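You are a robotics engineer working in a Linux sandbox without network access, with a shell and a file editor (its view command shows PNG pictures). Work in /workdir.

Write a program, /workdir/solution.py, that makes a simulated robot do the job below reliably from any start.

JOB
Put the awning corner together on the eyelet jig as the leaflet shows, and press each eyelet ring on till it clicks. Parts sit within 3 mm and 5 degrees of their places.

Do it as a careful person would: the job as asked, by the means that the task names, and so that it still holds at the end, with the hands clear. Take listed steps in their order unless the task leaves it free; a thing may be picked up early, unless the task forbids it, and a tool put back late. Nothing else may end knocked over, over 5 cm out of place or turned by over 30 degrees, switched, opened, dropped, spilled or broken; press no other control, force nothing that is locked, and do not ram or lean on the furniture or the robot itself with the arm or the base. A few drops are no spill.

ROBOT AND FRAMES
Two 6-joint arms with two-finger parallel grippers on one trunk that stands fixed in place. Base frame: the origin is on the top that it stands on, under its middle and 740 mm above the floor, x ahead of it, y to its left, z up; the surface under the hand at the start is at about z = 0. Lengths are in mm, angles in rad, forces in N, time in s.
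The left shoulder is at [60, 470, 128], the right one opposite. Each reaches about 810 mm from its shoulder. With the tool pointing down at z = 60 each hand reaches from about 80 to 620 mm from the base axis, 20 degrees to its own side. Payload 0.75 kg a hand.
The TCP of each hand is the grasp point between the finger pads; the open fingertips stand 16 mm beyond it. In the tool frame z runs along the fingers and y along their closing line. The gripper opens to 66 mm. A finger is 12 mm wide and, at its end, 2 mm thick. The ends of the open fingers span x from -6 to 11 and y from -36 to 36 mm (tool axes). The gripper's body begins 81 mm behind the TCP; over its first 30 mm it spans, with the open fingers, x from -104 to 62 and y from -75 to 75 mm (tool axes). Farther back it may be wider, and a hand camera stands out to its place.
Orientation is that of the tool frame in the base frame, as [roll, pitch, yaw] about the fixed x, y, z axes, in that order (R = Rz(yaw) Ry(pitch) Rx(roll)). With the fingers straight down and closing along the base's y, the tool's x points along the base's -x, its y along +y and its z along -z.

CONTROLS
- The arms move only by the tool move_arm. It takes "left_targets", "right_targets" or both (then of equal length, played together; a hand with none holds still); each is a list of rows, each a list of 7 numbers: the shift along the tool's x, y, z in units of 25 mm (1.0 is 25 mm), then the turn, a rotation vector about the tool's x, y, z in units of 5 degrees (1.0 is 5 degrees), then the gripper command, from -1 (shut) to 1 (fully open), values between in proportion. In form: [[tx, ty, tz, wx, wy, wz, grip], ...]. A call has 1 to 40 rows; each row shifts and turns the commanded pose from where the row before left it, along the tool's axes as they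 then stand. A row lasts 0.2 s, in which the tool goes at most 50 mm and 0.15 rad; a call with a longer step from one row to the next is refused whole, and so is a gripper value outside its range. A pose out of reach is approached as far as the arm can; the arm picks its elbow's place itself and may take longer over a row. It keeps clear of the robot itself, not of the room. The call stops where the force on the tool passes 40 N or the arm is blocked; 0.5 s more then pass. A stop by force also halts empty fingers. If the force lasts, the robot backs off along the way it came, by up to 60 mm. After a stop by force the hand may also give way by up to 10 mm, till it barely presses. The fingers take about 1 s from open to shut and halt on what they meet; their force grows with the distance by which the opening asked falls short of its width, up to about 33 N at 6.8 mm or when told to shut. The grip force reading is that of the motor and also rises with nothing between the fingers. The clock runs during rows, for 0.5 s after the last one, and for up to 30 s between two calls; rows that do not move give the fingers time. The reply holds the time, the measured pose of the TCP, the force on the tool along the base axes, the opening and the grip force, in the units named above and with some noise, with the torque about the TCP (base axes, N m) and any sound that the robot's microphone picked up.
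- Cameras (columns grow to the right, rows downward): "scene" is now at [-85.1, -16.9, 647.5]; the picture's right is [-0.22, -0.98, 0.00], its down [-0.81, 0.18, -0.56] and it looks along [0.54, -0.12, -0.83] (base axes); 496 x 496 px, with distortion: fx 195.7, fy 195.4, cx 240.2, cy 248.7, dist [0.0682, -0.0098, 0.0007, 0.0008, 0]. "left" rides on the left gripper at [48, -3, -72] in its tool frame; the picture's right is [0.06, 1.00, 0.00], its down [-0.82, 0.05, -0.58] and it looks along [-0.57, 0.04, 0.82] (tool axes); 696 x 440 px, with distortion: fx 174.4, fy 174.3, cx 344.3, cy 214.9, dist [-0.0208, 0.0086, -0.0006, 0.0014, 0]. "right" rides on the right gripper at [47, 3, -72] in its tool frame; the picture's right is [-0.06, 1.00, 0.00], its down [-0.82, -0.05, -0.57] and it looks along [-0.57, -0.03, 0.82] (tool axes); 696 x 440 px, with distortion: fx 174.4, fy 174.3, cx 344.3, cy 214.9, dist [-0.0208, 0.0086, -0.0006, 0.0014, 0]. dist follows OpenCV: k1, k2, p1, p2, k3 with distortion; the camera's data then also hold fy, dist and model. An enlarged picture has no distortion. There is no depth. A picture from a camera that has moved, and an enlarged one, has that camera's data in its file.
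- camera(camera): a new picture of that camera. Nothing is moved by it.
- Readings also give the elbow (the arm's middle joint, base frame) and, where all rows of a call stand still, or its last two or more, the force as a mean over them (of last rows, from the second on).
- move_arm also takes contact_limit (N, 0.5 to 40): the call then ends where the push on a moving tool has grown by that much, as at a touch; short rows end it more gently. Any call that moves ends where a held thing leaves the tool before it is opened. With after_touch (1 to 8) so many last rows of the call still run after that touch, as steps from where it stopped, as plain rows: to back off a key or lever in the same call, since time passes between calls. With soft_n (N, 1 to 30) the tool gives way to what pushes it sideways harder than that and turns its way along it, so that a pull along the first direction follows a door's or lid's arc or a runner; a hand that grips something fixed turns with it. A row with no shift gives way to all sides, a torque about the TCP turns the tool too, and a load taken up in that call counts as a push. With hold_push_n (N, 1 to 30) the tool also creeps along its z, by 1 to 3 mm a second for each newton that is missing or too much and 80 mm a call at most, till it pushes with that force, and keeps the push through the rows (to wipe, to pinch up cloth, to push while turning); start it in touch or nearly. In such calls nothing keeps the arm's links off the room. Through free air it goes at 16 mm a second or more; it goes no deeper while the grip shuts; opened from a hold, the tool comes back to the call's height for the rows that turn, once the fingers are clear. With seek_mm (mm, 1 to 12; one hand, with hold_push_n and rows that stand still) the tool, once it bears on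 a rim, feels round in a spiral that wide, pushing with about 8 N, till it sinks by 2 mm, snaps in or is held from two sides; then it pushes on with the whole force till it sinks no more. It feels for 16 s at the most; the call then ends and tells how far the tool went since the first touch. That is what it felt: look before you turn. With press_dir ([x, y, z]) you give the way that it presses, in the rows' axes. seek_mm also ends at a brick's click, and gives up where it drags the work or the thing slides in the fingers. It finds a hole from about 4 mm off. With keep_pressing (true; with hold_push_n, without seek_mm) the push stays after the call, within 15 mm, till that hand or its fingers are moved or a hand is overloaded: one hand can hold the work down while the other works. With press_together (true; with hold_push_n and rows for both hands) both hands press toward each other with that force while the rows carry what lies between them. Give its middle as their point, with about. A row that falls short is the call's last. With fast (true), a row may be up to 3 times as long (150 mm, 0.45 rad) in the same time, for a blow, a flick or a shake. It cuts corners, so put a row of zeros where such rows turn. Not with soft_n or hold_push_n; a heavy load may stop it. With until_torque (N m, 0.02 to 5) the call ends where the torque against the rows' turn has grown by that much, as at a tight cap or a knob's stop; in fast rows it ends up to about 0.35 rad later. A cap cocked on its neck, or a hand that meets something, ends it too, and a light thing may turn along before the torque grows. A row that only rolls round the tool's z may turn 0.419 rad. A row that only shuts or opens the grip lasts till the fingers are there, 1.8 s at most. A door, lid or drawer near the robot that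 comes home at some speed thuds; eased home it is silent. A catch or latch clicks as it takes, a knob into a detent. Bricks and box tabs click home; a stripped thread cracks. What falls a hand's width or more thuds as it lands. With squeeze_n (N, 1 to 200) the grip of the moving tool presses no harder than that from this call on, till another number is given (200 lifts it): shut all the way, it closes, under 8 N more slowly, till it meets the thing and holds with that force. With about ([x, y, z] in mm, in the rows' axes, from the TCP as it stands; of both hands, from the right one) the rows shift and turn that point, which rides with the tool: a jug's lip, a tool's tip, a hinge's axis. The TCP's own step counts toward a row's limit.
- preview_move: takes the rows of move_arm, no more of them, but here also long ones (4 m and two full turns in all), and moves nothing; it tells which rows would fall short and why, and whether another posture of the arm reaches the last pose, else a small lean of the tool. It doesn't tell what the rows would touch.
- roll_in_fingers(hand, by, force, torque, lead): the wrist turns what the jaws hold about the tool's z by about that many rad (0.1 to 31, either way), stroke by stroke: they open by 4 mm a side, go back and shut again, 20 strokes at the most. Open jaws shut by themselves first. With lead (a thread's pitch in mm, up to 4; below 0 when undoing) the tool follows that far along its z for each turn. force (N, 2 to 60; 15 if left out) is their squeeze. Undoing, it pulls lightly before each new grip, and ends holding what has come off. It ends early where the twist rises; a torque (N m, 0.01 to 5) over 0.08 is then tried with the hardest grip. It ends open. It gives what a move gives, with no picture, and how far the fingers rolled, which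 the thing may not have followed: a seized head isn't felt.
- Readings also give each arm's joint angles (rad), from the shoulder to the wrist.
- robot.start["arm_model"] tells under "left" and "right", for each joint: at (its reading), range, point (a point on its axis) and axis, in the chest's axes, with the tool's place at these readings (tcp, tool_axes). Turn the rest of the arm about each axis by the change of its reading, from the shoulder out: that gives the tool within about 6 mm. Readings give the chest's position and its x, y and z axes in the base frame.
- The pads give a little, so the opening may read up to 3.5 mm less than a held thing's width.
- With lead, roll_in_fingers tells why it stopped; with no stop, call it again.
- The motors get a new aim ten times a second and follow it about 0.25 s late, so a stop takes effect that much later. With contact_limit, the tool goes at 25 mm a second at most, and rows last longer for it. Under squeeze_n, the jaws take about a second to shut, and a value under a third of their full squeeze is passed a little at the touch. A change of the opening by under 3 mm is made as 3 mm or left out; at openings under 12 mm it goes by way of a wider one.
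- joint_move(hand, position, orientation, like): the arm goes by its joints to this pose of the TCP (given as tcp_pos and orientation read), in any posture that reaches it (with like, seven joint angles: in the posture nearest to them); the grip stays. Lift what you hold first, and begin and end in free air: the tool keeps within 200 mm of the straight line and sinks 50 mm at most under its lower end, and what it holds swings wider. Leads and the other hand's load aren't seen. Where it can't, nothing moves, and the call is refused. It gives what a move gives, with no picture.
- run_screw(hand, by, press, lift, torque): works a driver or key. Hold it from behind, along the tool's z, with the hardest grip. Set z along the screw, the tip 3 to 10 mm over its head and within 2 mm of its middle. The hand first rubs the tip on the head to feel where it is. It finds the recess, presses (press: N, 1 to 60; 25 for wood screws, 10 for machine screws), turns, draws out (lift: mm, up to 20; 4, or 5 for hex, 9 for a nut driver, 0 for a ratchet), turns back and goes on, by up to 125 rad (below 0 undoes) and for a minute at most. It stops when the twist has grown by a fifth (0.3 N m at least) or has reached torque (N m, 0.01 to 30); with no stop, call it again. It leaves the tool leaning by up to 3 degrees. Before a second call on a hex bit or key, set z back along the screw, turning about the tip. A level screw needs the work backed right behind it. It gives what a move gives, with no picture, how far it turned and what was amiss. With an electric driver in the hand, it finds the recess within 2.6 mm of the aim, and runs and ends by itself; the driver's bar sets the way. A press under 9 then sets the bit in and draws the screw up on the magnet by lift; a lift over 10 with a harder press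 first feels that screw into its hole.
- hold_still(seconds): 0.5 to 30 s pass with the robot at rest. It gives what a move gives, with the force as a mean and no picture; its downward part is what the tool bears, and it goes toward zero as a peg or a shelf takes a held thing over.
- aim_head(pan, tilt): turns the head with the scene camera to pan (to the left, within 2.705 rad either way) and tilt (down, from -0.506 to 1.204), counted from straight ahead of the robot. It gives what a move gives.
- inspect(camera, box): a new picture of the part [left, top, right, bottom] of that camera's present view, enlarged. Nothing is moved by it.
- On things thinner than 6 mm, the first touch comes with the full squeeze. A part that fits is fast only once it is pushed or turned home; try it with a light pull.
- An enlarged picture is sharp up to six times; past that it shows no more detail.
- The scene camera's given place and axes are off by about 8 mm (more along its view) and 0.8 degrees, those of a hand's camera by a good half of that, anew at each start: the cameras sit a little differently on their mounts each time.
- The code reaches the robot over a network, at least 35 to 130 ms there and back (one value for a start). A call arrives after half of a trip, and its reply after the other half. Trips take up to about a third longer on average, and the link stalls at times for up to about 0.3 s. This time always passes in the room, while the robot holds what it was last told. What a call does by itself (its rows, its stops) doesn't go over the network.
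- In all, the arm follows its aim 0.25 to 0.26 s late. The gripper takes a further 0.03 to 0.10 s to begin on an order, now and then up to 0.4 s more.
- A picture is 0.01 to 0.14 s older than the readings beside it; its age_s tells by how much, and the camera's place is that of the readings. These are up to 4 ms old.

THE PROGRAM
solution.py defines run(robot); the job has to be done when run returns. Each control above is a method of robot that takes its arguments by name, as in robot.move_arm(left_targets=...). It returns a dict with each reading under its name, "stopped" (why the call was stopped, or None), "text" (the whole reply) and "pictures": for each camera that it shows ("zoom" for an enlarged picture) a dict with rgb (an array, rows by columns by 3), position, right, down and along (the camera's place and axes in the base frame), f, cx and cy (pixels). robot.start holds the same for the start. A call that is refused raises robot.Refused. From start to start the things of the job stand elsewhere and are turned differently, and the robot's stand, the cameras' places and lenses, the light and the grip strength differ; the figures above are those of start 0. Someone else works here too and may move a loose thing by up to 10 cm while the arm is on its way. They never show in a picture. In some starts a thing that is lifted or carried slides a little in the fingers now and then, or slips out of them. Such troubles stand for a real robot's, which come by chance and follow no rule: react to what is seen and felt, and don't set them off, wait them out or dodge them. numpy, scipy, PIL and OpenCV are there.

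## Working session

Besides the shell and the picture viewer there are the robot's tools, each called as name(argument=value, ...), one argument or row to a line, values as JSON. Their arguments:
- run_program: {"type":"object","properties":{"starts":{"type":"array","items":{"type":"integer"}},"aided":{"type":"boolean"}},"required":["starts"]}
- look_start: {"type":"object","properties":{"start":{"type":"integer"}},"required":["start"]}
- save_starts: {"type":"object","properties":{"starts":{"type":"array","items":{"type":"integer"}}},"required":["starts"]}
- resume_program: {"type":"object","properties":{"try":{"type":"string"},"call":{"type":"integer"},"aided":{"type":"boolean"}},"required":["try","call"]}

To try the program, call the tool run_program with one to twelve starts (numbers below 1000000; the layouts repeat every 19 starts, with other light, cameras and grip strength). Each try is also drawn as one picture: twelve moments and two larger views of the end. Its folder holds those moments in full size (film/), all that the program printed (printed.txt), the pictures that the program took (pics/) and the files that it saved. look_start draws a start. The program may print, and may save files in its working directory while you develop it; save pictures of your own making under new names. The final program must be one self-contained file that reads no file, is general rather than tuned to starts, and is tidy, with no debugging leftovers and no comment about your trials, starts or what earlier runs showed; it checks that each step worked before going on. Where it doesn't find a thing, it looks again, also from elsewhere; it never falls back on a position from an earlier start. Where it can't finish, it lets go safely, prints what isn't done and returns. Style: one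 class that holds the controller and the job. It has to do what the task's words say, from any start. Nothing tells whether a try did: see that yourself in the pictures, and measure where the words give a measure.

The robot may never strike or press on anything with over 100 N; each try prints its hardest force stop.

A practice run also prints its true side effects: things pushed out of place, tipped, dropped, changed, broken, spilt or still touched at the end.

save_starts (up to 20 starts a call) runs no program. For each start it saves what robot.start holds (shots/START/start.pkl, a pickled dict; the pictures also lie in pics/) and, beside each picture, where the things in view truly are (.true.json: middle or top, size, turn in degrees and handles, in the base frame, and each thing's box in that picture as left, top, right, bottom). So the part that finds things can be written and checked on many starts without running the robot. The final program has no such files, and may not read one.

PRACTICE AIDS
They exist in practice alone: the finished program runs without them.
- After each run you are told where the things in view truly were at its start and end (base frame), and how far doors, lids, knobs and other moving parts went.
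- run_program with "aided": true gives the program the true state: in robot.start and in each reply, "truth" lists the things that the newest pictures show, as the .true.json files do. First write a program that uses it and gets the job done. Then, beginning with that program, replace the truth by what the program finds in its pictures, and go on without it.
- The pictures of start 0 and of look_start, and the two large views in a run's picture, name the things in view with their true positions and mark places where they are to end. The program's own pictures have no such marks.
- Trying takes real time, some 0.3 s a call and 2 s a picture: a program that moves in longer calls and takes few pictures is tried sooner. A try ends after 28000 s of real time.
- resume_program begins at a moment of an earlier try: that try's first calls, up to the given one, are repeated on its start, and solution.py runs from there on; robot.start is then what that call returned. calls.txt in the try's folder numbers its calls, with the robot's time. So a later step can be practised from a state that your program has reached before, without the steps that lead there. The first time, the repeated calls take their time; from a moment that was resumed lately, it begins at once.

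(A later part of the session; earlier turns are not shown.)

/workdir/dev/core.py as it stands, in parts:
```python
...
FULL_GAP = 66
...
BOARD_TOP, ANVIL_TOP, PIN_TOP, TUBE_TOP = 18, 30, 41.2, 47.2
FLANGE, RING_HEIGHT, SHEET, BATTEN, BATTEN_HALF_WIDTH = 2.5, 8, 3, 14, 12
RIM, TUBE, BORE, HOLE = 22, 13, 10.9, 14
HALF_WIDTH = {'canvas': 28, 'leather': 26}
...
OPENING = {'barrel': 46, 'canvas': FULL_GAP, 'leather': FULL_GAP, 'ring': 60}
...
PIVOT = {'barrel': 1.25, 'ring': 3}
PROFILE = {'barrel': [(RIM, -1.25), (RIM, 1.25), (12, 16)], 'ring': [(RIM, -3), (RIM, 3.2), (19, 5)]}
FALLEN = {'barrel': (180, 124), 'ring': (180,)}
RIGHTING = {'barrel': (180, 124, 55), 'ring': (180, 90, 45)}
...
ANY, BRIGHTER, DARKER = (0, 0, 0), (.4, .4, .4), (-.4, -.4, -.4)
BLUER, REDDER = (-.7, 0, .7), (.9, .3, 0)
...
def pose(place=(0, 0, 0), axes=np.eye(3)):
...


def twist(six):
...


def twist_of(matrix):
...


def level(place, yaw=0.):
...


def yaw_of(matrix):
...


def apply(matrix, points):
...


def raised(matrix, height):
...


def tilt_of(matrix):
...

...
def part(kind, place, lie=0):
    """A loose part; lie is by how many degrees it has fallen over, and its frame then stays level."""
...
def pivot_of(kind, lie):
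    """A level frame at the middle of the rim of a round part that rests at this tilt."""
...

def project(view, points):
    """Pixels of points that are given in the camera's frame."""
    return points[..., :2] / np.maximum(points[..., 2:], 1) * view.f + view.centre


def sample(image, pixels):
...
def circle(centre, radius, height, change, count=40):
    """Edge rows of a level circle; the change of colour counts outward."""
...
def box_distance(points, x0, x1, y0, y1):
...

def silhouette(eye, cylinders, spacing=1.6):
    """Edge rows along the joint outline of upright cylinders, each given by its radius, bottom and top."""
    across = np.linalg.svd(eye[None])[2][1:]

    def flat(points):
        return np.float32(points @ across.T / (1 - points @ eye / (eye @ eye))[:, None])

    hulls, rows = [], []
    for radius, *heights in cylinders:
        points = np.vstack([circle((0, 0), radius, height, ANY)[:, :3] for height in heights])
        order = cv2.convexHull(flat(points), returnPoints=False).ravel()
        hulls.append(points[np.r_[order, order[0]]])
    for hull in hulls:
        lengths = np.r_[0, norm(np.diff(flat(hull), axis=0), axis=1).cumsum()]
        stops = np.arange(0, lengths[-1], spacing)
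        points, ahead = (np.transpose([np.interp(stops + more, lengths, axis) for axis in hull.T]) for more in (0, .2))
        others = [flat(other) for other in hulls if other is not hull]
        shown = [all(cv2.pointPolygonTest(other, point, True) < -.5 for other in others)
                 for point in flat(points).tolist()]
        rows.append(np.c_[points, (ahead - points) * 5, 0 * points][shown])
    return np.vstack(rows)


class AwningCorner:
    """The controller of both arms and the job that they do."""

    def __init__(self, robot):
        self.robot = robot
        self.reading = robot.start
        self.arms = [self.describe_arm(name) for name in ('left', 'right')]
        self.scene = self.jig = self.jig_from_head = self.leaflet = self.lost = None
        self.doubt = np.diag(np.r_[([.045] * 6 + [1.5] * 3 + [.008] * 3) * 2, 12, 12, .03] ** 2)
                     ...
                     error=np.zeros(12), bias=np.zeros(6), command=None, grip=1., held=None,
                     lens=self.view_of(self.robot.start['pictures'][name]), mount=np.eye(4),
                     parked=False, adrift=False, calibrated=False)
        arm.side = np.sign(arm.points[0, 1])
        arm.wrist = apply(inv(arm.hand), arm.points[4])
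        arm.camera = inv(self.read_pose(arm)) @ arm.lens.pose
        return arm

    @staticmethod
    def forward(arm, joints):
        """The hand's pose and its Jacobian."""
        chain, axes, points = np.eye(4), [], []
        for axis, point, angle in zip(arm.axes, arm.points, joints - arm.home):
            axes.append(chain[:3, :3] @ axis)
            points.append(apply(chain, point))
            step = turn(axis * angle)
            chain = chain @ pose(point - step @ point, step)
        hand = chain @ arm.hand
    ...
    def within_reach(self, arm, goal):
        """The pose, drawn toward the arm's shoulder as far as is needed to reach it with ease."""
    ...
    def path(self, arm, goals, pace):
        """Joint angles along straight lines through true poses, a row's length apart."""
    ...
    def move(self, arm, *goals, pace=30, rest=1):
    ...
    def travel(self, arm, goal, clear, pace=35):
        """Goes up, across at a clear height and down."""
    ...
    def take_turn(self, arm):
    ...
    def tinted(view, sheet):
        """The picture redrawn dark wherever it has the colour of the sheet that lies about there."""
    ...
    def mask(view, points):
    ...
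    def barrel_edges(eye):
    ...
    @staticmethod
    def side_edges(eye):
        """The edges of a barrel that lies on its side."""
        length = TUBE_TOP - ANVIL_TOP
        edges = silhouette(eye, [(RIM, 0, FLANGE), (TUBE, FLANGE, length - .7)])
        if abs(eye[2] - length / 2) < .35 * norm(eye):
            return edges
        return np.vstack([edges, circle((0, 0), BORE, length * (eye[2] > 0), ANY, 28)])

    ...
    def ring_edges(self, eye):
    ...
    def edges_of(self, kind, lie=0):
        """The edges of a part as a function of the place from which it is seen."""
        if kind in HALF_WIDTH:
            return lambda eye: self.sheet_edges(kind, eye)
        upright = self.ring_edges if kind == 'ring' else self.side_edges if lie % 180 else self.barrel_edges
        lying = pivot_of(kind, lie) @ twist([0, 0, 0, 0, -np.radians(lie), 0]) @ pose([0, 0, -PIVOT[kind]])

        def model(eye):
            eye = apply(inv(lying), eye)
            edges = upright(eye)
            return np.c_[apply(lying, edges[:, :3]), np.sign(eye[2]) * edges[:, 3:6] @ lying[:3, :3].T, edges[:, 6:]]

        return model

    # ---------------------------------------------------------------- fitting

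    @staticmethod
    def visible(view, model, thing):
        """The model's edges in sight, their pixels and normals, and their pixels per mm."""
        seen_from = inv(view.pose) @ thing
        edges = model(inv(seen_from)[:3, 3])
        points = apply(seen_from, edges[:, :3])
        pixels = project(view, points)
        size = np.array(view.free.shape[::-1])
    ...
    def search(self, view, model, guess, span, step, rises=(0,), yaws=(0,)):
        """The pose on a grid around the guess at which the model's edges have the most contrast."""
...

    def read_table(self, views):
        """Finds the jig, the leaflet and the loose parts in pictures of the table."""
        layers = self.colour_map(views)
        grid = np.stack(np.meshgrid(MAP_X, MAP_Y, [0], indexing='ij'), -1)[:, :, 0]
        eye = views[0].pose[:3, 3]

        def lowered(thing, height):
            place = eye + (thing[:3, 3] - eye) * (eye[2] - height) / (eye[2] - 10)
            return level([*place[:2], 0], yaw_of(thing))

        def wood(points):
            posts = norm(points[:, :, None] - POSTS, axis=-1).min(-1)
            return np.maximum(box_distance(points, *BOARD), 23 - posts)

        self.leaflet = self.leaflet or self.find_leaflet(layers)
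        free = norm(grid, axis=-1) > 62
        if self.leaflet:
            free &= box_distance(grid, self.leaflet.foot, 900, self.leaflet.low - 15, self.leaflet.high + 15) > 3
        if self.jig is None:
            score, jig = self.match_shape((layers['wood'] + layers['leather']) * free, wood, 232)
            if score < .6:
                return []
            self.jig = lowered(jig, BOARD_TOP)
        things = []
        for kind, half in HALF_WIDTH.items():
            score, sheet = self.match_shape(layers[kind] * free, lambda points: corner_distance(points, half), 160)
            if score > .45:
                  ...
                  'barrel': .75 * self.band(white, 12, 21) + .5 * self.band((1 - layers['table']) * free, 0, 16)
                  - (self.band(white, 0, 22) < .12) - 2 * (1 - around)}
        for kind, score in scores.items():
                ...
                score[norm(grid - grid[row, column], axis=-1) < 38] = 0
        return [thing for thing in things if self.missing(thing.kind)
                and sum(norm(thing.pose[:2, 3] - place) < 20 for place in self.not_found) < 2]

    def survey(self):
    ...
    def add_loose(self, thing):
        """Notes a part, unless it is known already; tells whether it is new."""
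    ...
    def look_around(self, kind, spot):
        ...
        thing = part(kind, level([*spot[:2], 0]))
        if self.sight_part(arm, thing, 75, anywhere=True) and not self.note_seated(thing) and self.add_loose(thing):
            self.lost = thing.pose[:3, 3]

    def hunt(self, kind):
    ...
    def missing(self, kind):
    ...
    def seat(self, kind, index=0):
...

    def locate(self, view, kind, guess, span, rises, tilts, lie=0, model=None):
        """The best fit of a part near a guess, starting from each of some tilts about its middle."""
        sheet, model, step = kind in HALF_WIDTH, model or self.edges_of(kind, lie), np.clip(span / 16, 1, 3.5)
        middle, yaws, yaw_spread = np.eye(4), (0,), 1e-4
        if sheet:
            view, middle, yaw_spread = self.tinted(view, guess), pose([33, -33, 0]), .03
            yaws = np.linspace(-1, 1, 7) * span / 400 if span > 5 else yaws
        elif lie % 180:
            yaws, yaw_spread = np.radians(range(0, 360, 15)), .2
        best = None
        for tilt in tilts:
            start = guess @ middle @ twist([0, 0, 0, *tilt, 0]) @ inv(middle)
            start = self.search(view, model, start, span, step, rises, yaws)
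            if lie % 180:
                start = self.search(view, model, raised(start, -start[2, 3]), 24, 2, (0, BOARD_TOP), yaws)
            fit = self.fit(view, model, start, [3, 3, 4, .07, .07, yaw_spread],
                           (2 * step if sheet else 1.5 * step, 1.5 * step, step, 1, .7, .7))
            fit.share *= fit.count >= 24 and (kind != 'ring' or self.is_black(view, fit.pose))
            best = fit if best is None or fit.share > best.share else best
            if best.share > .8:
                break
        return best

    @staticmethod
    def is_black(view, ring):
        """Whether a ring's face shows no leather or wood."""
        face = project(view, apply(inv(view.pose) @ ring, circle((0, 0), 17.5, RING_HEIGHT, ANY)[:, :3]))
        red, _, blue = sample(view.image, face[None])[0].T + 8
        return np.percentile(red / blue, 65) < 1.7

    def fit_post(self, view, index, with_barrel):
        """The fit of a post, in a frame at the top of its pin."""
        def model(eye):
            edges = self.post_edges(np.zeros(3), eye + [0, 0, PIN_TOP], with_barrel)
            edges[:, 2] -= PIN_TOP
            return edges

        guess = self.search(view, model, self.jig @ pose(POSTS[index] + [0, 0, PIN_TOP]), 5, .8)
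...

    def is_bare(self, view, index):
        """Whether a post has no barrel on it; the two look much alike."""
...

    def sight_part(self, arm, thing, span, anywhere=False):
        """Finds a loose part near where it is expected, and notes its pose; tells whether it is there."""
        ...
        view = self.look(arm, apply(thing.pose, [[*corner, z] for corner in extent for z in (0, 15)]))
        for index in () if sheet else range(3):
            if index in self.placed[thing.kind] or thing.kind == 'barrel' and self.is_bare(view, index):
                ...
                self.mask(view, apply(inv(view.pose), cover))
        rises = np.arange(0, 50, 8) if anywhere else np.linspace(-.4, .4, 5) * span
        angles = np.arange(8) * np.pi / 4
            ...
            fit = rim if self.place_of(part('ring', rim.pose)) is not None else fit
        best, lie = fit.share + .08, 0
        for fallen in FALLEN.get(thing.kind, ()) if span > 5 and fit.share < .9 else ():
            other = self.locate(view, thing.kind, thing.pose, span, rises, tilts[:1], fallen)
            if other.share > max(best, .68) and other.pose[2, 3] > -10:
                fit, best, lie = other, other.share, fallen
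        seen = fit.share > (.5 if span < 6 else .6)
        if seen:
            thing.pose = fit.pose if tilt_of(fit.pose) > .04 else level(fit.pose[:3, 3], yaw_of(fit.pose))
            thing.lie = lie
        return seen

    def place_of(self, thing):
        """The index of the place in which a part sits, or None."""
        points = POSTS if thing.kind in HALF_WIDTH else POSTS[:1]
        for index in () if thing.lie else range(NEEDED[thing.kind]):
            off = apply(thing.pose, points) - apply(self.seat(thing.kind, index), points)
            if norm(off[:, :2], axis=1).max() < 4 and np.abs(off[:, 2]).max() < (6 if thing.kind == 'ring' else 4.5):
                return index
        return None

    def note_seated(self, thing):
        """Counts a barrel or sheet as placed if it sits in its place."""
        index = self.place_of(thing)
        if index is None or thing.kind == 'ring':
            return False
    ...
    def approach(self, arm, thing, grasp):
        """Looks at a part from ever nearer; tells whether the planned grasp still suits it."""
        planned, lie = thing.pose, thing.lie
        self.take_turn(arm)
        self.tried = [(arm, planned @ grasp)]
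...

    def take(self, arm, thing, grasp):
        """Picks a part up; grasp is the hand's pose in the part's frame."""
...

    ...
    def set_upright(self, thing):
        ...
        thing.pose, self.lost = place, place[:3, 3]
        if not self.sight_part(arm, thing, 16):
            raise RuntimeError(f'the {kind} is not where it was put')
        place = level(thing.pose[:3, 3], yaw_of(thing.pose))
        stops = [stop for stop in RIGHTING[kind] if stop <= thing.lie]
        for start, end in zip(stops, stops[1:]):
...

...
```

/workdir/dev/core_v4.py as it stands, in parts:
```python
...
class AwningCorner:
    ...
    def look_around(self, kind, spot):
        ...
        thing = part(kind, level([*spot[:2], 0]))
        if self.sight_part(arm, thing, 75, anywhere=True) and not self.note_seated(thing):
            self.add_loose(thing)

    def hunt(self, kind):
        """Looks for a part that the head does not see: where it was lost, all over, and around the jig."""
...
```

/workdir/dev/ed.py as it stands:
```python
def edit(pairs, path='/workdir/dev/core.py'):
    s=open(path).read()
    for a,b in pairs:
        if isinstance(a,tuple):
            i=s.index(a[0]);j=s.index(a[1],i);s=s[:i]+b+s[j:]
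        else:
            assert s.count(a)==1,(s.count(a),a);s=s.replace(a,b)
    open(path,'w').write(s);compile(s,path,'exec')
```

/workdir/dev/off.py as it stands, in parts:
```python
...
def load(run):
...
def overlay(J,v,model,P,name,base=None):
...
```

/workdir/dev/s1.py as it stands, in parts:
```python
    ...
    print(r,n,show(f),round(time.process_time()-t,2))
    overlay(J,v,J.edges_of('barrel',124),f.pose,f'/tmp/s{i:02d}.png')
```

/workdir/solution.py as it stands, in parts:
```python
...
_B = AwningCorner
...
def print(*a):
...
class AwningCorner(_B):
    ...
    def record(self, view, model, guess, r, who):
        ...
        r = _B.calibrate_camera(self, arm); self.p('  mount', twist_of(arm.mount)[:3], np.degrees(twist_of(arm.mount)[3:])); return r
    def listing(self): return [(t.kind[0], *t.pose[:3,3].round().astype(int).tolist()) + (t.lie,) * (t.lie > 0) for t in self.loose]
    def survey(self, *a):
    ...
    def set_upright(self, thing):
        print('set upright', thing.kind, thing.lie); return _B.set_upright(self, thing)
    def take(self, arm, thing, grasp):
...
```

```bash
cd /workdir; ls runs/028_start69/film | tail -4; for s in 69 71 76; do echo == $s; grep -n "ring.*share\|PRINT" runs/028_start$s/trace.txt | awk '/DROP/{c++} c>=2' | grep -v "share 0.00\|share 0.[0-3]" | cut -c1-150 | head -28; done
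```

```text
08_623s.png
09_732s.png
10_860s.png
11_976s.png
== 69
148:[206 t332.1] PRINT Setback: DROP ring [ -40. -156.].
152:[212 t340.7] PRINT hunt ring
161:[222 t366.5]  fit51 sight_part:ring share 0.40 n 40 at [ 179.41 -204.25  -17.67] tilt [3.59 1.97] yaw -0.06 d [ 14.64  28.49 -17.67]
163:[222 t366.5] PRINT Setback: the ring is not where it was.
166:[225 t370.8] PRINT hunt ring
177:[235 t397.1] PRINT Setback: the ring is not where it was.
180:[238 t403.2] PRINT hunt ring
196:[256 t445.0]  fit70 sight_part:ring share 0.97 n 97 at [ 408.54 -114.39   -0.52] tilt [0.75 0.3 ] yaw -0.0 d [79.28 41.59 -0.52]
204:[264 t459.1]  fit78 sight_part:ring share 0.99 n 67 at [ 406.82 -113.5     3.16] tilt [1.91 0.37] yaw -0.01 d [ 77.8  -67.53   3.16]
207:[266 t461.6]  fit79 sight_part:ring share 0.99 n 99 at [ 408.79 -113.67   -1.13] tilt [-0.49 -0.17] yaw -0.0 d [ 6.94  1.37 -1.13]
208:[268 t463.3]  fit80 sight_part:ring share 0.86 n 86 at [ 408.14 -113.69   -0.45] tilt [-0.57 -0.12] yaw -0.0 d [-0.66 -0.02  0.68]
209:[268 t463.3]  fit81 sight_part:ring180 share 0.62 n 62 at [ 410.1  -113.82   -3.26] tilt [1.38 0.06] yaw -0.0 d [ 1.31 -0.15 -2.13]
212:[275 t473.6]  fit82 sight_held:ring share 0.84 n 65 at [333.21 -38.24  69.34] tilt [-0.05 -0.42] yaw 59.52 d [-0.5  -0.7   0.32]
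226:[289 t497.2]  fit84 sight_part:ring share 0.58 n 58 at [329.02 -44.63  39.18] tilt [-1.93 -1.44] yaw 59.54 d [0.32 1.85 0.55]
227:[289 t497.2]  fit85 sight_part:ringO share 0.88 n 53 at [329.07 -44.53  38.95] tilt [-2.13 -1.96] yaw 59.55 d [0.37 1.95 0.32]
228:[289 t497.2] PRINT press from above
236:[299 t512.6] PRINT hunt ring
238:[301 t515.1]  fit87 sight_part:ringO share 0.48 n 29 at [ 237.29 -136.41  -18.3 ] tilt [-0.07 21.58] yaw 0.02 d [ 58.16  66.07 -18.3 ]
263:[327 t572.1]  fit111 sight_part:ring share 0.62 n 25 at [ 512.34 -145.02   30.74] tilt [6.53 1.43] yaw -0.08 d [73.08 10.72 30.74]
266:[327 t572.1] PRINT Setback: a ring is out of reach.
269:[330 t576.4] PRINT hunt ring
295:[358 t637.3] PRINT Setback: no ring in sight.
298:[361 t642.9] PRINT hunt ring
302:[371 t664.0]  fit138 sight_part:ring share 0.64 n 29 at [ 520.27 -143.7    25.2 ] tilt [19.69  1.48] yaw -0.04 d [81.02 12.03 25.2 ]
305:[371 t664.0] PRINT Setback: a ring is out of reach.
308:[374 t668.3] PRINT hunt ring
334:[404 t741.0] PRINT Setback: no ring in sight.
337:[407 t747.2] PRINT hunt ring
== 71
150:[190 t306.5] PRINT Setback: DROP ring [129. -16.].
154:[196 t313.3] PRINT hunt ring
155:[198 t317.7]  fit48 sight_part:ring share 0.78 n 35 at [363.1  -42.63  13.1 ] tilt [ -7.38 -13.22] yaw -0.26 d [ 64.95 -79.09  13.1 ]
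164:[211 t349.8]  fit56 sight_part:ring share 0.58 n 52 at [368.57 -49.05   7.38] tilt [ 6.06 -0.26] yaw -0.03 d [89.82  8.39  7.38]
165:[211 t349.8]  fit57 sight_part:ringO share 0.84 n 36 at [359.28 -52.14  25.42] tilt [ 7.16 12.14] yaw -0.25 d [80.53  5.3  25.42]
166:[211 t349.8]  fit58 sight_part:ring180 share 0.57 n 47 at [356.57 -49.66  27.75] tilt [7.52 0.56] yaw -0.04 d [77.82  7.77 27.75]
173:[219 t373.2]  fit64 sight_part:ring share 0.98 n 98 at [374.28 -48.37  -1.19] tilt [-0.6  -0.07] yaw -0.0 d [-14.47   9.65  -1.19]
174:[222 t379.6]  fit65 sight_part:ring share 0.41 n 34 at [435.36 132.36  48.47] tilt [ 7.07 13.92] yaw -0.17 d [ 45.45 -29.61  48.47]
187:[231 t405.4]  fit72 sight_part:ring share 0.98 n 98 at [374.08 -48.81  -0.24] tilt [-0.54  0.07] yaw 0.0 d [ 6.41 -0.45 -0.24]
188:[233 t407.0]  fit73 sight_part:ring share 0.82 n 82 at [373.81 -48.97   0.06] tilt [-0.47  0.06] yaw 0.0 d [-0.27 -0.16  0.3 ]
189:[233 t407.0]  fit74 sight_part:ring180 share 0.52 n 52 at [374.27 -48.84  -0.95] tilt [ 3.14 -0.19] yaw 0.01 d [ 0.2  -0.03 -0.71]
192:[241 t418.1]  fit75 sight_held:ring share 0.79 n 60 at [283.21  63.29  69.65] tilt [-0.51 -0.65] yaw 61.36 d [-0.38 -1.21  0.3 ]
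207:[256 t442.0]  fit77 sight_part:ring share 0.67 n 67 at [279.37  52.7   38.78] tilt [-0.72 -1.99] yaw 61.36 d [-0.17  0.13 -0.1 ]
208:[256 t442.0]  fit78 sight_part:ringO share 0.92 n 55 at [279.4   52.81  38.6 ] tilt [-1.22 -2.14] yaw 61.37 d [-0.14  0.25 -0.28]
210:[256 t442.0] PRINT hunt ring
212:[259 t451.9]  fit79 sight_part:ring share 0.43 n 28 at [298.62  35.14  52.88] tilt [-2.08 14.72] yaw 0.58 d [ 0.47 -1.33 52.88]
249:[300 t554.8] PRINT Setback: no ring in sight.
252:[303 t559.6] PRINT hunt ring
273:[329 t627.0]  fit130 sight_part:ring share 0.40 n 29 at [462.28 150.45  31.24] tilt [-2.87  3.26] yaw 0.08 d [ 72.37 -11.53  31.24]
307:[354 t705.2] PRINT Setback: no ring in sight.
309:[355 t711.5] PRINT Not fitted: 1 ring.
310:[355 t711.5] PRINT cpu 107
== 76
178:[237 t394.0] PRINT Setback: DROP ring [ -40. -104.].
184:[245 t405.6]  fit58 sight_part:ring share 0.93 n 93 at [ 202.43 -143.76   -1.55] tilt [ 0.43 -0.52] yaw 0.0 d [ 0.18 -6.58 -1.55]
185:[247 t407.2]  fit59 sight_part:ring share 0.95 n 95 at [ 202.37 -143.4    -0.93] tilt [-0.18 -0.01] yaw 0.0 d [-0.06  0.35  0.62]
188:[254 t418.7]  fit60 sight_held:ring share 0.96 n 80 at [262.52 -10.05  67.41] tilt [ 0.17 -0.52] yaw 93.96 d [0.08 0.1  0.59]
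201:[267 t440.3]  fit62 sight_part:ring share 0.43 n 43 at [267.89 -39.74  39.16] tilt [5.5  3.98] yaw 93.81 d [-0.52  0.15  0.64]
202:[267 t440.3]  fit63 sight_part:ringO share 0.93 n 56 at [268.08 -39.49  37.31] tilt [ 0.9  -2.74] yaw 93.61 d [-0.33  0.4  -1.21]
205:[270 t450.1]  fit64 sight_part:ring share 0.99 n 99 at [438.88 110.17  -0.26] tilt [-0.29  0.3 ] yaw 0.0 d [-3.27  3.41 -0.26]
206:[272 t451.8]  fit65 sight_part:ring share 0.91 n 91 at [438.91 110.41   0.39] tilt [-0.55  0.66] yaw 0.0 d [0.03 0.23 0.64]
209:[279 t462.7] PRINT Setback: DROP ring [127.  22.].
213:[285 t470.1] PRINT hunt ring
219:[295 t493.9]  fit70 sight_part:ringO share 0.43 n 26 at [420.59 -14.92 -15.19] tilt [14.62 17.48] yaw -2.1 d [ 42.22  24.18 -15.19]
241:[317 t555.0] PRINT Setback: no ring in sight.
244:[320 t558.0] PRINT hunt ring
245:[322 t562.9]  fit91 sight_part:ring share 0.44 n 44 at [410.4   -8.29  -6.2 ] tilt [ 3.17 14.52] yaw -0.87 d [14.27  9.05 -6.2 ]
246:[322 t562.9]  fit92 sight_part:ringO share 0.48 n 29 at [409.8  -13.45   7.74] tilt [-15.69  -1.16] yaw 0.01 d [13.67  3.89  7.74]
249:[330 t582.9]  fit94 sight_part:ring share 0.43 n 43 at [399.18 -16.22  23.31] tilt [14.68 13.32] yaw -1.97 d [20.81 22.88 23.31]
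252:[333 t593.4]  fit97 sight_part:ring share 0.45 n 31 at [389.42  -5.45  54.14] tilt [-15.29  -1.34] yaw 0.02 d [ 11.76 -76.35  54.14]
280:[362 t667.6] PRINT Setback: no ring in sight.
283:[365 t672.0] PRINT hunt ring
284:[367 t677.0]  fit124 sight_part:ring share 0.43 n 43 at [412.35 -24.21  -1.37] tilt [  0.03 -13.78] yaw 0.01 d [16.21 -6.86 -1.37]
285:[367 t677.0]  fit125 sight_part:ringO share 0.45 n 27 at [401.18 -17.61  27.46] tilt [-12.76 -10.32] yaw -1.47 d [ 5.05 -0.27 27.46]
288:[375 t697.3]  fit127 sight_part:ring share 0.41 n 41 at [401.79 -19.16  26.1 ] tilt [20.12 20.14] yaw -4.05 d [23.41 19.94 26.1 ]
289:[375 t697.3]  fit128 sight_part:ringO share 0.45 n 27 at [399.44 -16.85  33.17] tilt [10.49 -6.33] yaw 1.04 d [21.07 22.25 33.17]
318:[407 t783.4]  fit155 sight_part:ring share 0.54 n 32 at [ 553.   -243.9    16.97] tilt [-12.19   1.75] yaw -0.08 d [63.2  14.48 16.97]
319:[407 t783.4]  fit156 sight_part:ring180 share 0.51 n 28 at [ 549.42 -242.2    21.78] tilt [3.25 1.82] yaw -0.05 d [59.63 16.18 21.78]
327:[413 t796.0] PRINT Setback: no ring in sight.
329:[414 t801.9] PRINT Not fitted: 1 ring.
330:[414 t801.9] PRINT cpu 117
```

```bash
cd /workdir; python3 dev/sheet.py 3 620 runs/028_start69/fit0{47,51,87}.jpg runs/028_start71/fit0{48,79}.jpg runs/028_start71/fit104.jpg runs/028_start76/fit0{66,91,94}.jpg
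```

```text
(no output)
```

View /workdir/dev/a.png

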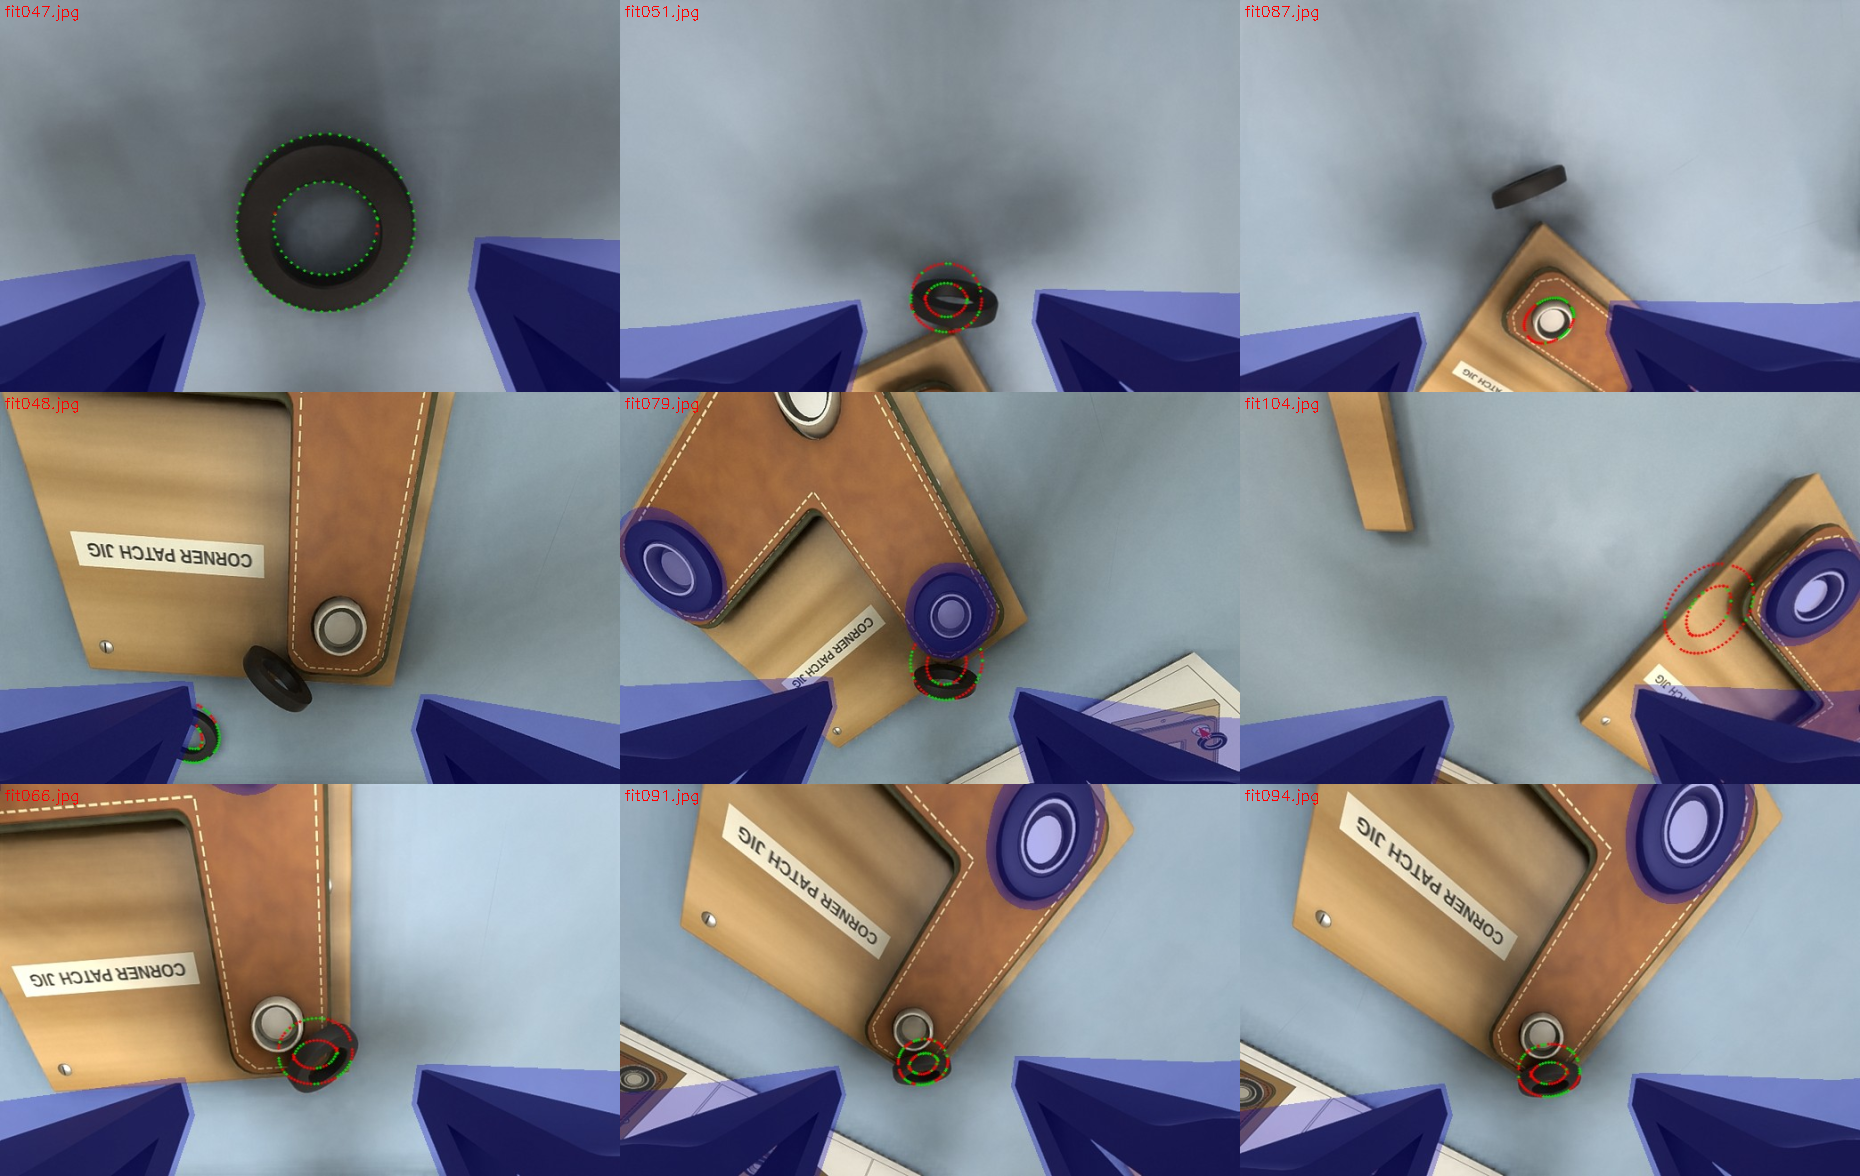

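```bash
cd /workdir; cp dev/core.py dev/core_v5.py; cat > /tmp/e4.py <<'EOF'
import sys; sys.path.insert(0,'/workdir/dev')
from ed import edit
edit([
("FALLEN = {'barrel': (180, 124), 'ring': (180,)}","FALLEN = {'barrel': (180, 124, 50), 'ring': (180, 90, 65, 40)}"),
("""def project(view, points):""",'''def lying(kind, lie):
    """The axes of a round part that has fallen over, at the middle of its rim, in its level frame."""
    return pivot_of(kind, lie) @ twist([0, 0, 0, 0, -np.radians(lie), 0])


def project(view, points):'''),
(("def silhouette(eye, cylinders","class AwningCorner:"),'''def silhouette(eye, bodies, change, overlap=False):
    """Edge rows around all of some convex round bodies, or their overlap; a body lists radii with heights."""
    across = np.linalg.svd(eye[None])[2][1:]
    across[0] *= np.sign(np.cross(*across) @ eye)

    def flat(points):
        return np.float32(points @ across.T / (1 - points @ eye / (eye @ eye))[:, None])

    hulls, rows = [], []
    for body in bodies:
        points = np.vstack([circle((0, 0), radius, height, ANY)[:, :3] for radius, height in body])
        order = cv2.convexHull(flat(points), returnPoints=False).ravel()
        hulls.append(points[np.r_[order, order[0]]])
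    for hull in hulls:
        lengths = np.r_[0, norm(np.diff(flat(hull), axis=0), axis=1).cumsum()]
        stops = np.arange(0, lengths[-1], 1.6)
        points, ahead = (np.transpose([np.interp(at, lengths, axis) for axis in hull.T]) for at in (stops, stops + .2))
        others = [flat(other) for other in hulls if other is not hull]
        shown = [all(cv2.pointPolygonTest(other, point, True) * (1 if overlap else -1) > .5 for other in others)
                 for point in flat(points).tolist()]
        rows.append(np.c_[points, (ahead - points) * 5, 0 * points + change][shown])
    return np.vstack(rows)


'''),
(("    def side_edges(eye):","    @staticmethod\n    def ring_outline"),'''    def side_edges(kind, eye):
        """The edges of a round part that lies on its side or leans."""
        if kind == 'ring':
            return np.vstack([silhouette(eye, [[(RIM, 0), (RIM, 6.2), (19, RING_HEIGHT)]], REDDER),
                              silhouette(eye, [[(13.3, 1.3)], [(13.3, RING_HEIGHT)]], np.negative(REDDER), True)])
        length = TUBE_TOP - ANVIL_TOP
        edges = silhouette(eye, [[(RIM, 0), (RIM, FLANGE)], [(TUBE, FLANGE), (TUBE, length - .7)]], ANY)
        if abs(eye[2] - length / 2) < .35 * norm(eye):
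            return edges
        return np.vstack([edges, circle((0, 0), BORE, length * (eye[2] > 0), ANY, 28)])

'''),
(("        upright = self.ring_edges if kind == 'ring' else self.side_edges","    # ---------------------------------------------------------------- fitting\n"),
'''        own = lying(kind, lie) @ pose([0, 0, -PIVOT[kind]])

        def model(eye):
            eye = apply(inv(own), eye)
            if lie % 180:
                edges = self.side_edges(kind, eye)
            else:
                edges = self.ring_edges(eye) if kind == 'ring' else self.barrel_edges(eye)
                edges[:, 3:6] *= np.sign(eye[2])
            return np.c_[apply(own, edges[:, :3]), edges[:, 3:6] @ own[:3, :3].T, edges[:, 6:]]

        return model

'''),
(("    def locate(self, view, kind, guess","    def fit_post("),'''    def locate(self, view, kind, guess, span, rises, tilts, lie=0, model=None):
        """The best fit of a part near a guess, starting from each of some tilts about its middle."""
        sheet, model, step = kind in HALF_WIDTH, model or self.edges_of(kind, lie), np.clip(span / 16, 1, 3.5)
        middle, yaws, yaw_spread = np.eye(4), (0,), 1e-4
        if sheet:
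            view, middle, yaw_spread = self.tinted(view, guess), pose([33, -33, 0]), .03
            yaws = np.linspace(-1, 1, 7) * span / 400 if span > 5 else yaws
        best = None
        for tilt in tilts:
            start = guess @ middle @ twist([0, 0, 0, *tilt, 0]) @ inv(middle)
            start = self.search(view, model, start, span, step, rises, yaws)
            fit = self.fit(view, model, start, [3, 3, 4, .07, .07, yaw_spread],
                           (2 * step if sheet else 1.5 * step, 1.5 * step, step, 1, .7, .7))
            fit.share *= fit.count >= 24 and (kind != 'ring' or self.is_black(view, fit.pose @ lying(kind, lie)))
            best = fit if best is None or fit.share > best.share else best
            if best.share > .8:
                break
        return best

    def locate_on_side(self, view, kind, guess, span, lie):
        """The best fit of a round part that rests on the table or the board at about this tilt."""
        model, found = self.edges_of(kind, lie), guess
        for span, step in ((max(span, 16), 3.5), (24, 2)):
            found = self.search(view, model, level([*found[:2, 3], 0]), span, step, (0, BOARD_TOP),
                                np.radians(range(0, 360, 15)))
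        fit = self.fit(view, model, found, [4, 4, 4, .07, .2, .2], (3, 3, 2, 2, 1, .7, .7))
        fit.share *= fit.count >= 40 and (kind != 'ring' or self.is_black(view, fit.pose @ lying(kind, lie)))
        return fit

    @staticmethod
    def is_black(view, rim):
        """Whether a ring's face shows no leather or wood."""
        face = project(view, apply(inv(view.pose) @ rim, circle((0, 0), 17.5, 3, ANY)[:, :3]))
        red, _, blue = sample(view.image, face[None])[0].T + 8
        return np.percentile(red / blue, 65) < 1.7

'''),
(("        for index in () if sheet else range(3):","        rises = np.arange(0, 50, 8) if anywhere"),
'''        others = [other.pose for other in self.loose if anywhere and other.kind not in HALF_WIDTH]
        others += [self.seat(thing.kind, index) for index in range(0 if sheet else 3)
                   if index in self.placed[thing.kind] or thing.kind == 'barrel' and self.is_bare(view, index)]
        for other in others:
            self.mask(view, apply(inv(view.pose) @ other, circle((0, 0), RIM + 5, 4, ANY)[:, :3]))
'''),
(("        best, lie = fit.share + .08, 0","    def place_of(self, thing):"),
'''        best, lie = fit.share + .08, 0
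        for fallen in FALLEN.get(thing.kind, ()) if span > 5 and fit.share < .9 else ():
            if fallen == 180:
                other = self.locate(view, thing.kind, thing.pose, span, rises, tilts[:1], fallen)
            elif thing.lie or fit.share < .75:
                other = self.locate_on_side(view, thing.kind, thing.pose, span, fallen)
            if other.share > max(best, .68) and other.pose[2, 3] > -10:
                fit, best, lie = other, other.share, fallen
        seen = fit.share > (.5 if span < 6 else .6)
        if seen:
            self.note_pose(thing, fit.pose, lie)
        return seen

    @staticmethod
    def note_pose(thing, place, lie):
        """Notes a part's pose from a fit; which face of a ring on its side is which stays as it was taken."""
        if lie % 180:
            rim = place @ lying(thing.kind, lie)
            axis = rim[:3, 2] * (-1 if thing.kind == 'ring' and rim[:3, 2] @ thing.pose[:3, 0] > 0 else 1)
            lie = np.degrees(np.arccos(axis[2]))
            place = level(rim[:3, 3], np.arctan2(-axis[1], -axis[0])) @ inv(pivot_of(thing.kind, lie))
        thing.pose, thing.lie = place if tilt_of(place) > .04 else level(place[:3, 3], yaw_of(place)), lie

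'''),
(("        planned, lie = thing.pose, thing.lie\n","    def take(self, arm, thing, grasp):"),
'''        first = planned = thing.pose
        self.take_turn(arm)
        self.tried = [(arm, planned @ grasp)]
        arm.grip = 2 * OPENING['ring' if thing.lie else thing.kind] / FULL_GAP - 1
        self.travel(arm, self.within_reach(arm, raised(planned @ grasp, 70)), 85)
        for span in (36, 8):
            planned, lie = thing.pose, thing.lie
            if not self.sight_part(arm, thing, span):
                self.not_found.append(first[:2, 3])
                raise RuntimeError(f'the {thing.kind} is not where it was')
            change = twist_of(inv(planned) @ thing.pose)
            if self.note_seated(thing) or abs(thing.lie - lie) > 15 or norm(change[:3]) > 18:
                return False
            if norm(change[3:]) > (.15 if span > 8 and not lie else .4):
                return False
            if span > 8:
                self.move(arm, thing.pose @ pose([0, 0, 28]) @ grasp, rest=2)
        return True

'''),
("""        if not self.sight_part(arm, thing, 16):
""","""        if not self.sight_part(arm, thing, 28):
"""),
("if stop <= thing.lie]","if stop < thing.lie + 15]"),
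("""        free = norm(grid, axis=-1) > 62
        if self.leaflet:
            free &= box_distance(grid, self.leaflet.foot, 900, self.leaflet.low - 15, self.leaflet.high + 15) > 3
""","""        free = self.on_table(grid)
"""),
("""    def read_table(self, views):""",'''    def on_table(self, points):
        """Whether places are clear of the robot's pole and of the leaflet."""
        free = norm(points[..., :2], axis=-1) > 62
        if self.leaflet:
            free &= box_distance(points, self.leaflet.foot, 900, self.leaflet.low - 15, self.leaflet.high + 15) > 3
        return free

    def credible(self, thing):
        """Whether a part is still needed, and has not been sought there in vain twice."""
        return self.missing(thing.kind) and sum(norm(thing.pose[:2, 3] - place) < 20 for place in self.not_found) < 2

    def read_table(self, views):'''),
("""        return [thing for thing in things if self.missing(thing.kind)
                and sum(norm(thing.pose[:2, 3] - place) < 20 for place in self.not_found) < 2]
""","""        return list(filter(self.credible, things))
"""),
("""        if self.sight_part(arm, thing, 75, anywhere=True) and not self.note_seated(thing) and self.add_loose(thing):
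            self.lost = thing.pose[:3, 3]
""","""        if self.sight_part(arm, thing, 75, anywhere=True) and not self.note_seated(thing):
            if self.on_table(thing.pose[:3, 3]) and self.credible(thing) and self.add_loose(thing):
                self.lost = thing.pose[:3, 3]
"""),
])
edit([("    def is_bare(self, view, index):","""    def locate_on_side(self, view, kind, guess, span, lie):
        self.mute = 1; self.kind = kind
        try: r = _B.locate_on_side(self, view, kind, guess, span, lie)
        finally: self.mute = 0
        self.record(view, self.edges_of(kind, lie), guess, r, 'side:' + kind + str(lie))
        return r
    def is_bare(self, view, index):"""),("(t.lie,) * (t.lie > 0)","(round(t.lie),) * int(t.lie > 0)"),("thing.kind, thing.lie); return","thing.kind, round(thing.lie)); return")],'/workdir/dev/dbg.py')
EOF
python3 /tmp/e4.py; cat > dev/s2.py <<'EOF'
from off import *
import time
cases=[('028_start69','ring',n) for n in (51,87)]+[('028_start71','ring',n) for n in (48,79,104)]+[('028_start76','ring',n) for n in (66,91,94)]
cases+=[('025_start58','barrel',n) for n in (44,80,137)]+[('025_start63','barrel',n) for n in (13,22,25,37,137)]
cache={}
for i,(r,kind,n) in enumerate(cases):
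    if r not in cache: cache[r]=load('runs/'+r)
    J,log,fits=cache[r]
    F=[f for f in fits if f['nf']==n][0]; v=view(F); J.jig=F['jig']; J.placed=F['placed']
    t=time.process_time(); res=[]
    for lie in FALLEN[kind][1:]:
        f=J.locate_on_side(v,kind,F['guess'],75,lie); res.append((f.share,lie,f))
    s,lie,f=max(res,key=lambda x:x[0]); th=part(kind,F['guess']); J.note_pose(th,f.pose,lie)
    print(r,n,[round(float(x[0]),2) for x in res],f.count,(th.pose@pivot_of(kind,th.lie))[:3,3],'z',th.pose[2,3].round(1),'lie',round(th.lie),'yaw',round(np.degrees(yaw_of(th.pose))),round(time.process_time()-t,2))
    overlay(J,v,J.edges_of(kind,lie),f.pose,f'/tmp/s{i:02d}.png')
EOF
python3 dev/s2.py; python3 dev/sheet.py 4 480 /tmp/s??.png
```

```text
028_start69 51 [0.83, 0.7, 0.41] 82 [ 170.04 -215.16   21.36] z -0.7 lie 89 yaw 56 4.78
028_start69 87 [0.98, 0.0, 0.0] 64 [ 170.33 -215.58   20.63] z -1.4 lie 90 yaw 56 4.49
028_start71 48 [0.85, 0.0, 0.42] 81 [308.86  22.07  40.48] z 18.4 lie 89 yaw -38 4.61
028_start71 79 [0.82, 0.0, 0.53] 81 [313.03  25.94  39.72] z 17.6 lie 88 yaw -40 2.26
028_start71 104 [0.0, 0.0, 0.0] 22 [ 289.03 -110.48   21.21] z -0.9 lie 94 yaw 86 4.59
028_start76 66 [0.68, 0.0, 0.53] 72 [400.95 -15.9   35.76] z 13.6 lie 79 yaw 34 4.58
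028_start76 91 [0.0, 0.0, 0.53] 54 [401.61 -14.88  34.53] z 17.9 lie 140 yaw 46 4.57
028_start76 94 [0.65, 0.0, 0.55] 67 [398.56 -17.37  37.65] z 15.5 lie 84 yaw 47 4.58
025_start58 44 [0.94, 0.73] 67 [491.24  53.57  23.05] z 4.1 lie 124 yaw 42 3.06
025_start58 80 [0.88, 0.75] 65 [491.96  53.78  21.55] z 2.6 lie 124 yaw 42 3.09
025_start58 137 [0.88, 0.75] 65 [492.13  53.67  20.92] z 1.9 lie 124 yaw 42 3.1
025_start63 13 [1.0, 0.6] 98 [172.21  33.27  19.52] z 0.6 lie 124 yaw -133 3.57
025_start63 22 [0.88, 0.0] 65 [170.65  32.99  18.26] z -0.7 lie 124 yaw -134 3.41
025_start63 25 [0.82, 0.43] 84 [172.29  33.16  16.21] z -2.8 lie 125 yaw -134 3.43
025_start63 37 [0.83, 0.64] 86 [173.7   33.47  14.77] z -4.2 lie 125 yaw -134 3.33
025_start63 137 [0.78, 0.72] 87 [ 408.21 -173.98    5.55] z -13.5 lie 123 yaw 173 3.17
```

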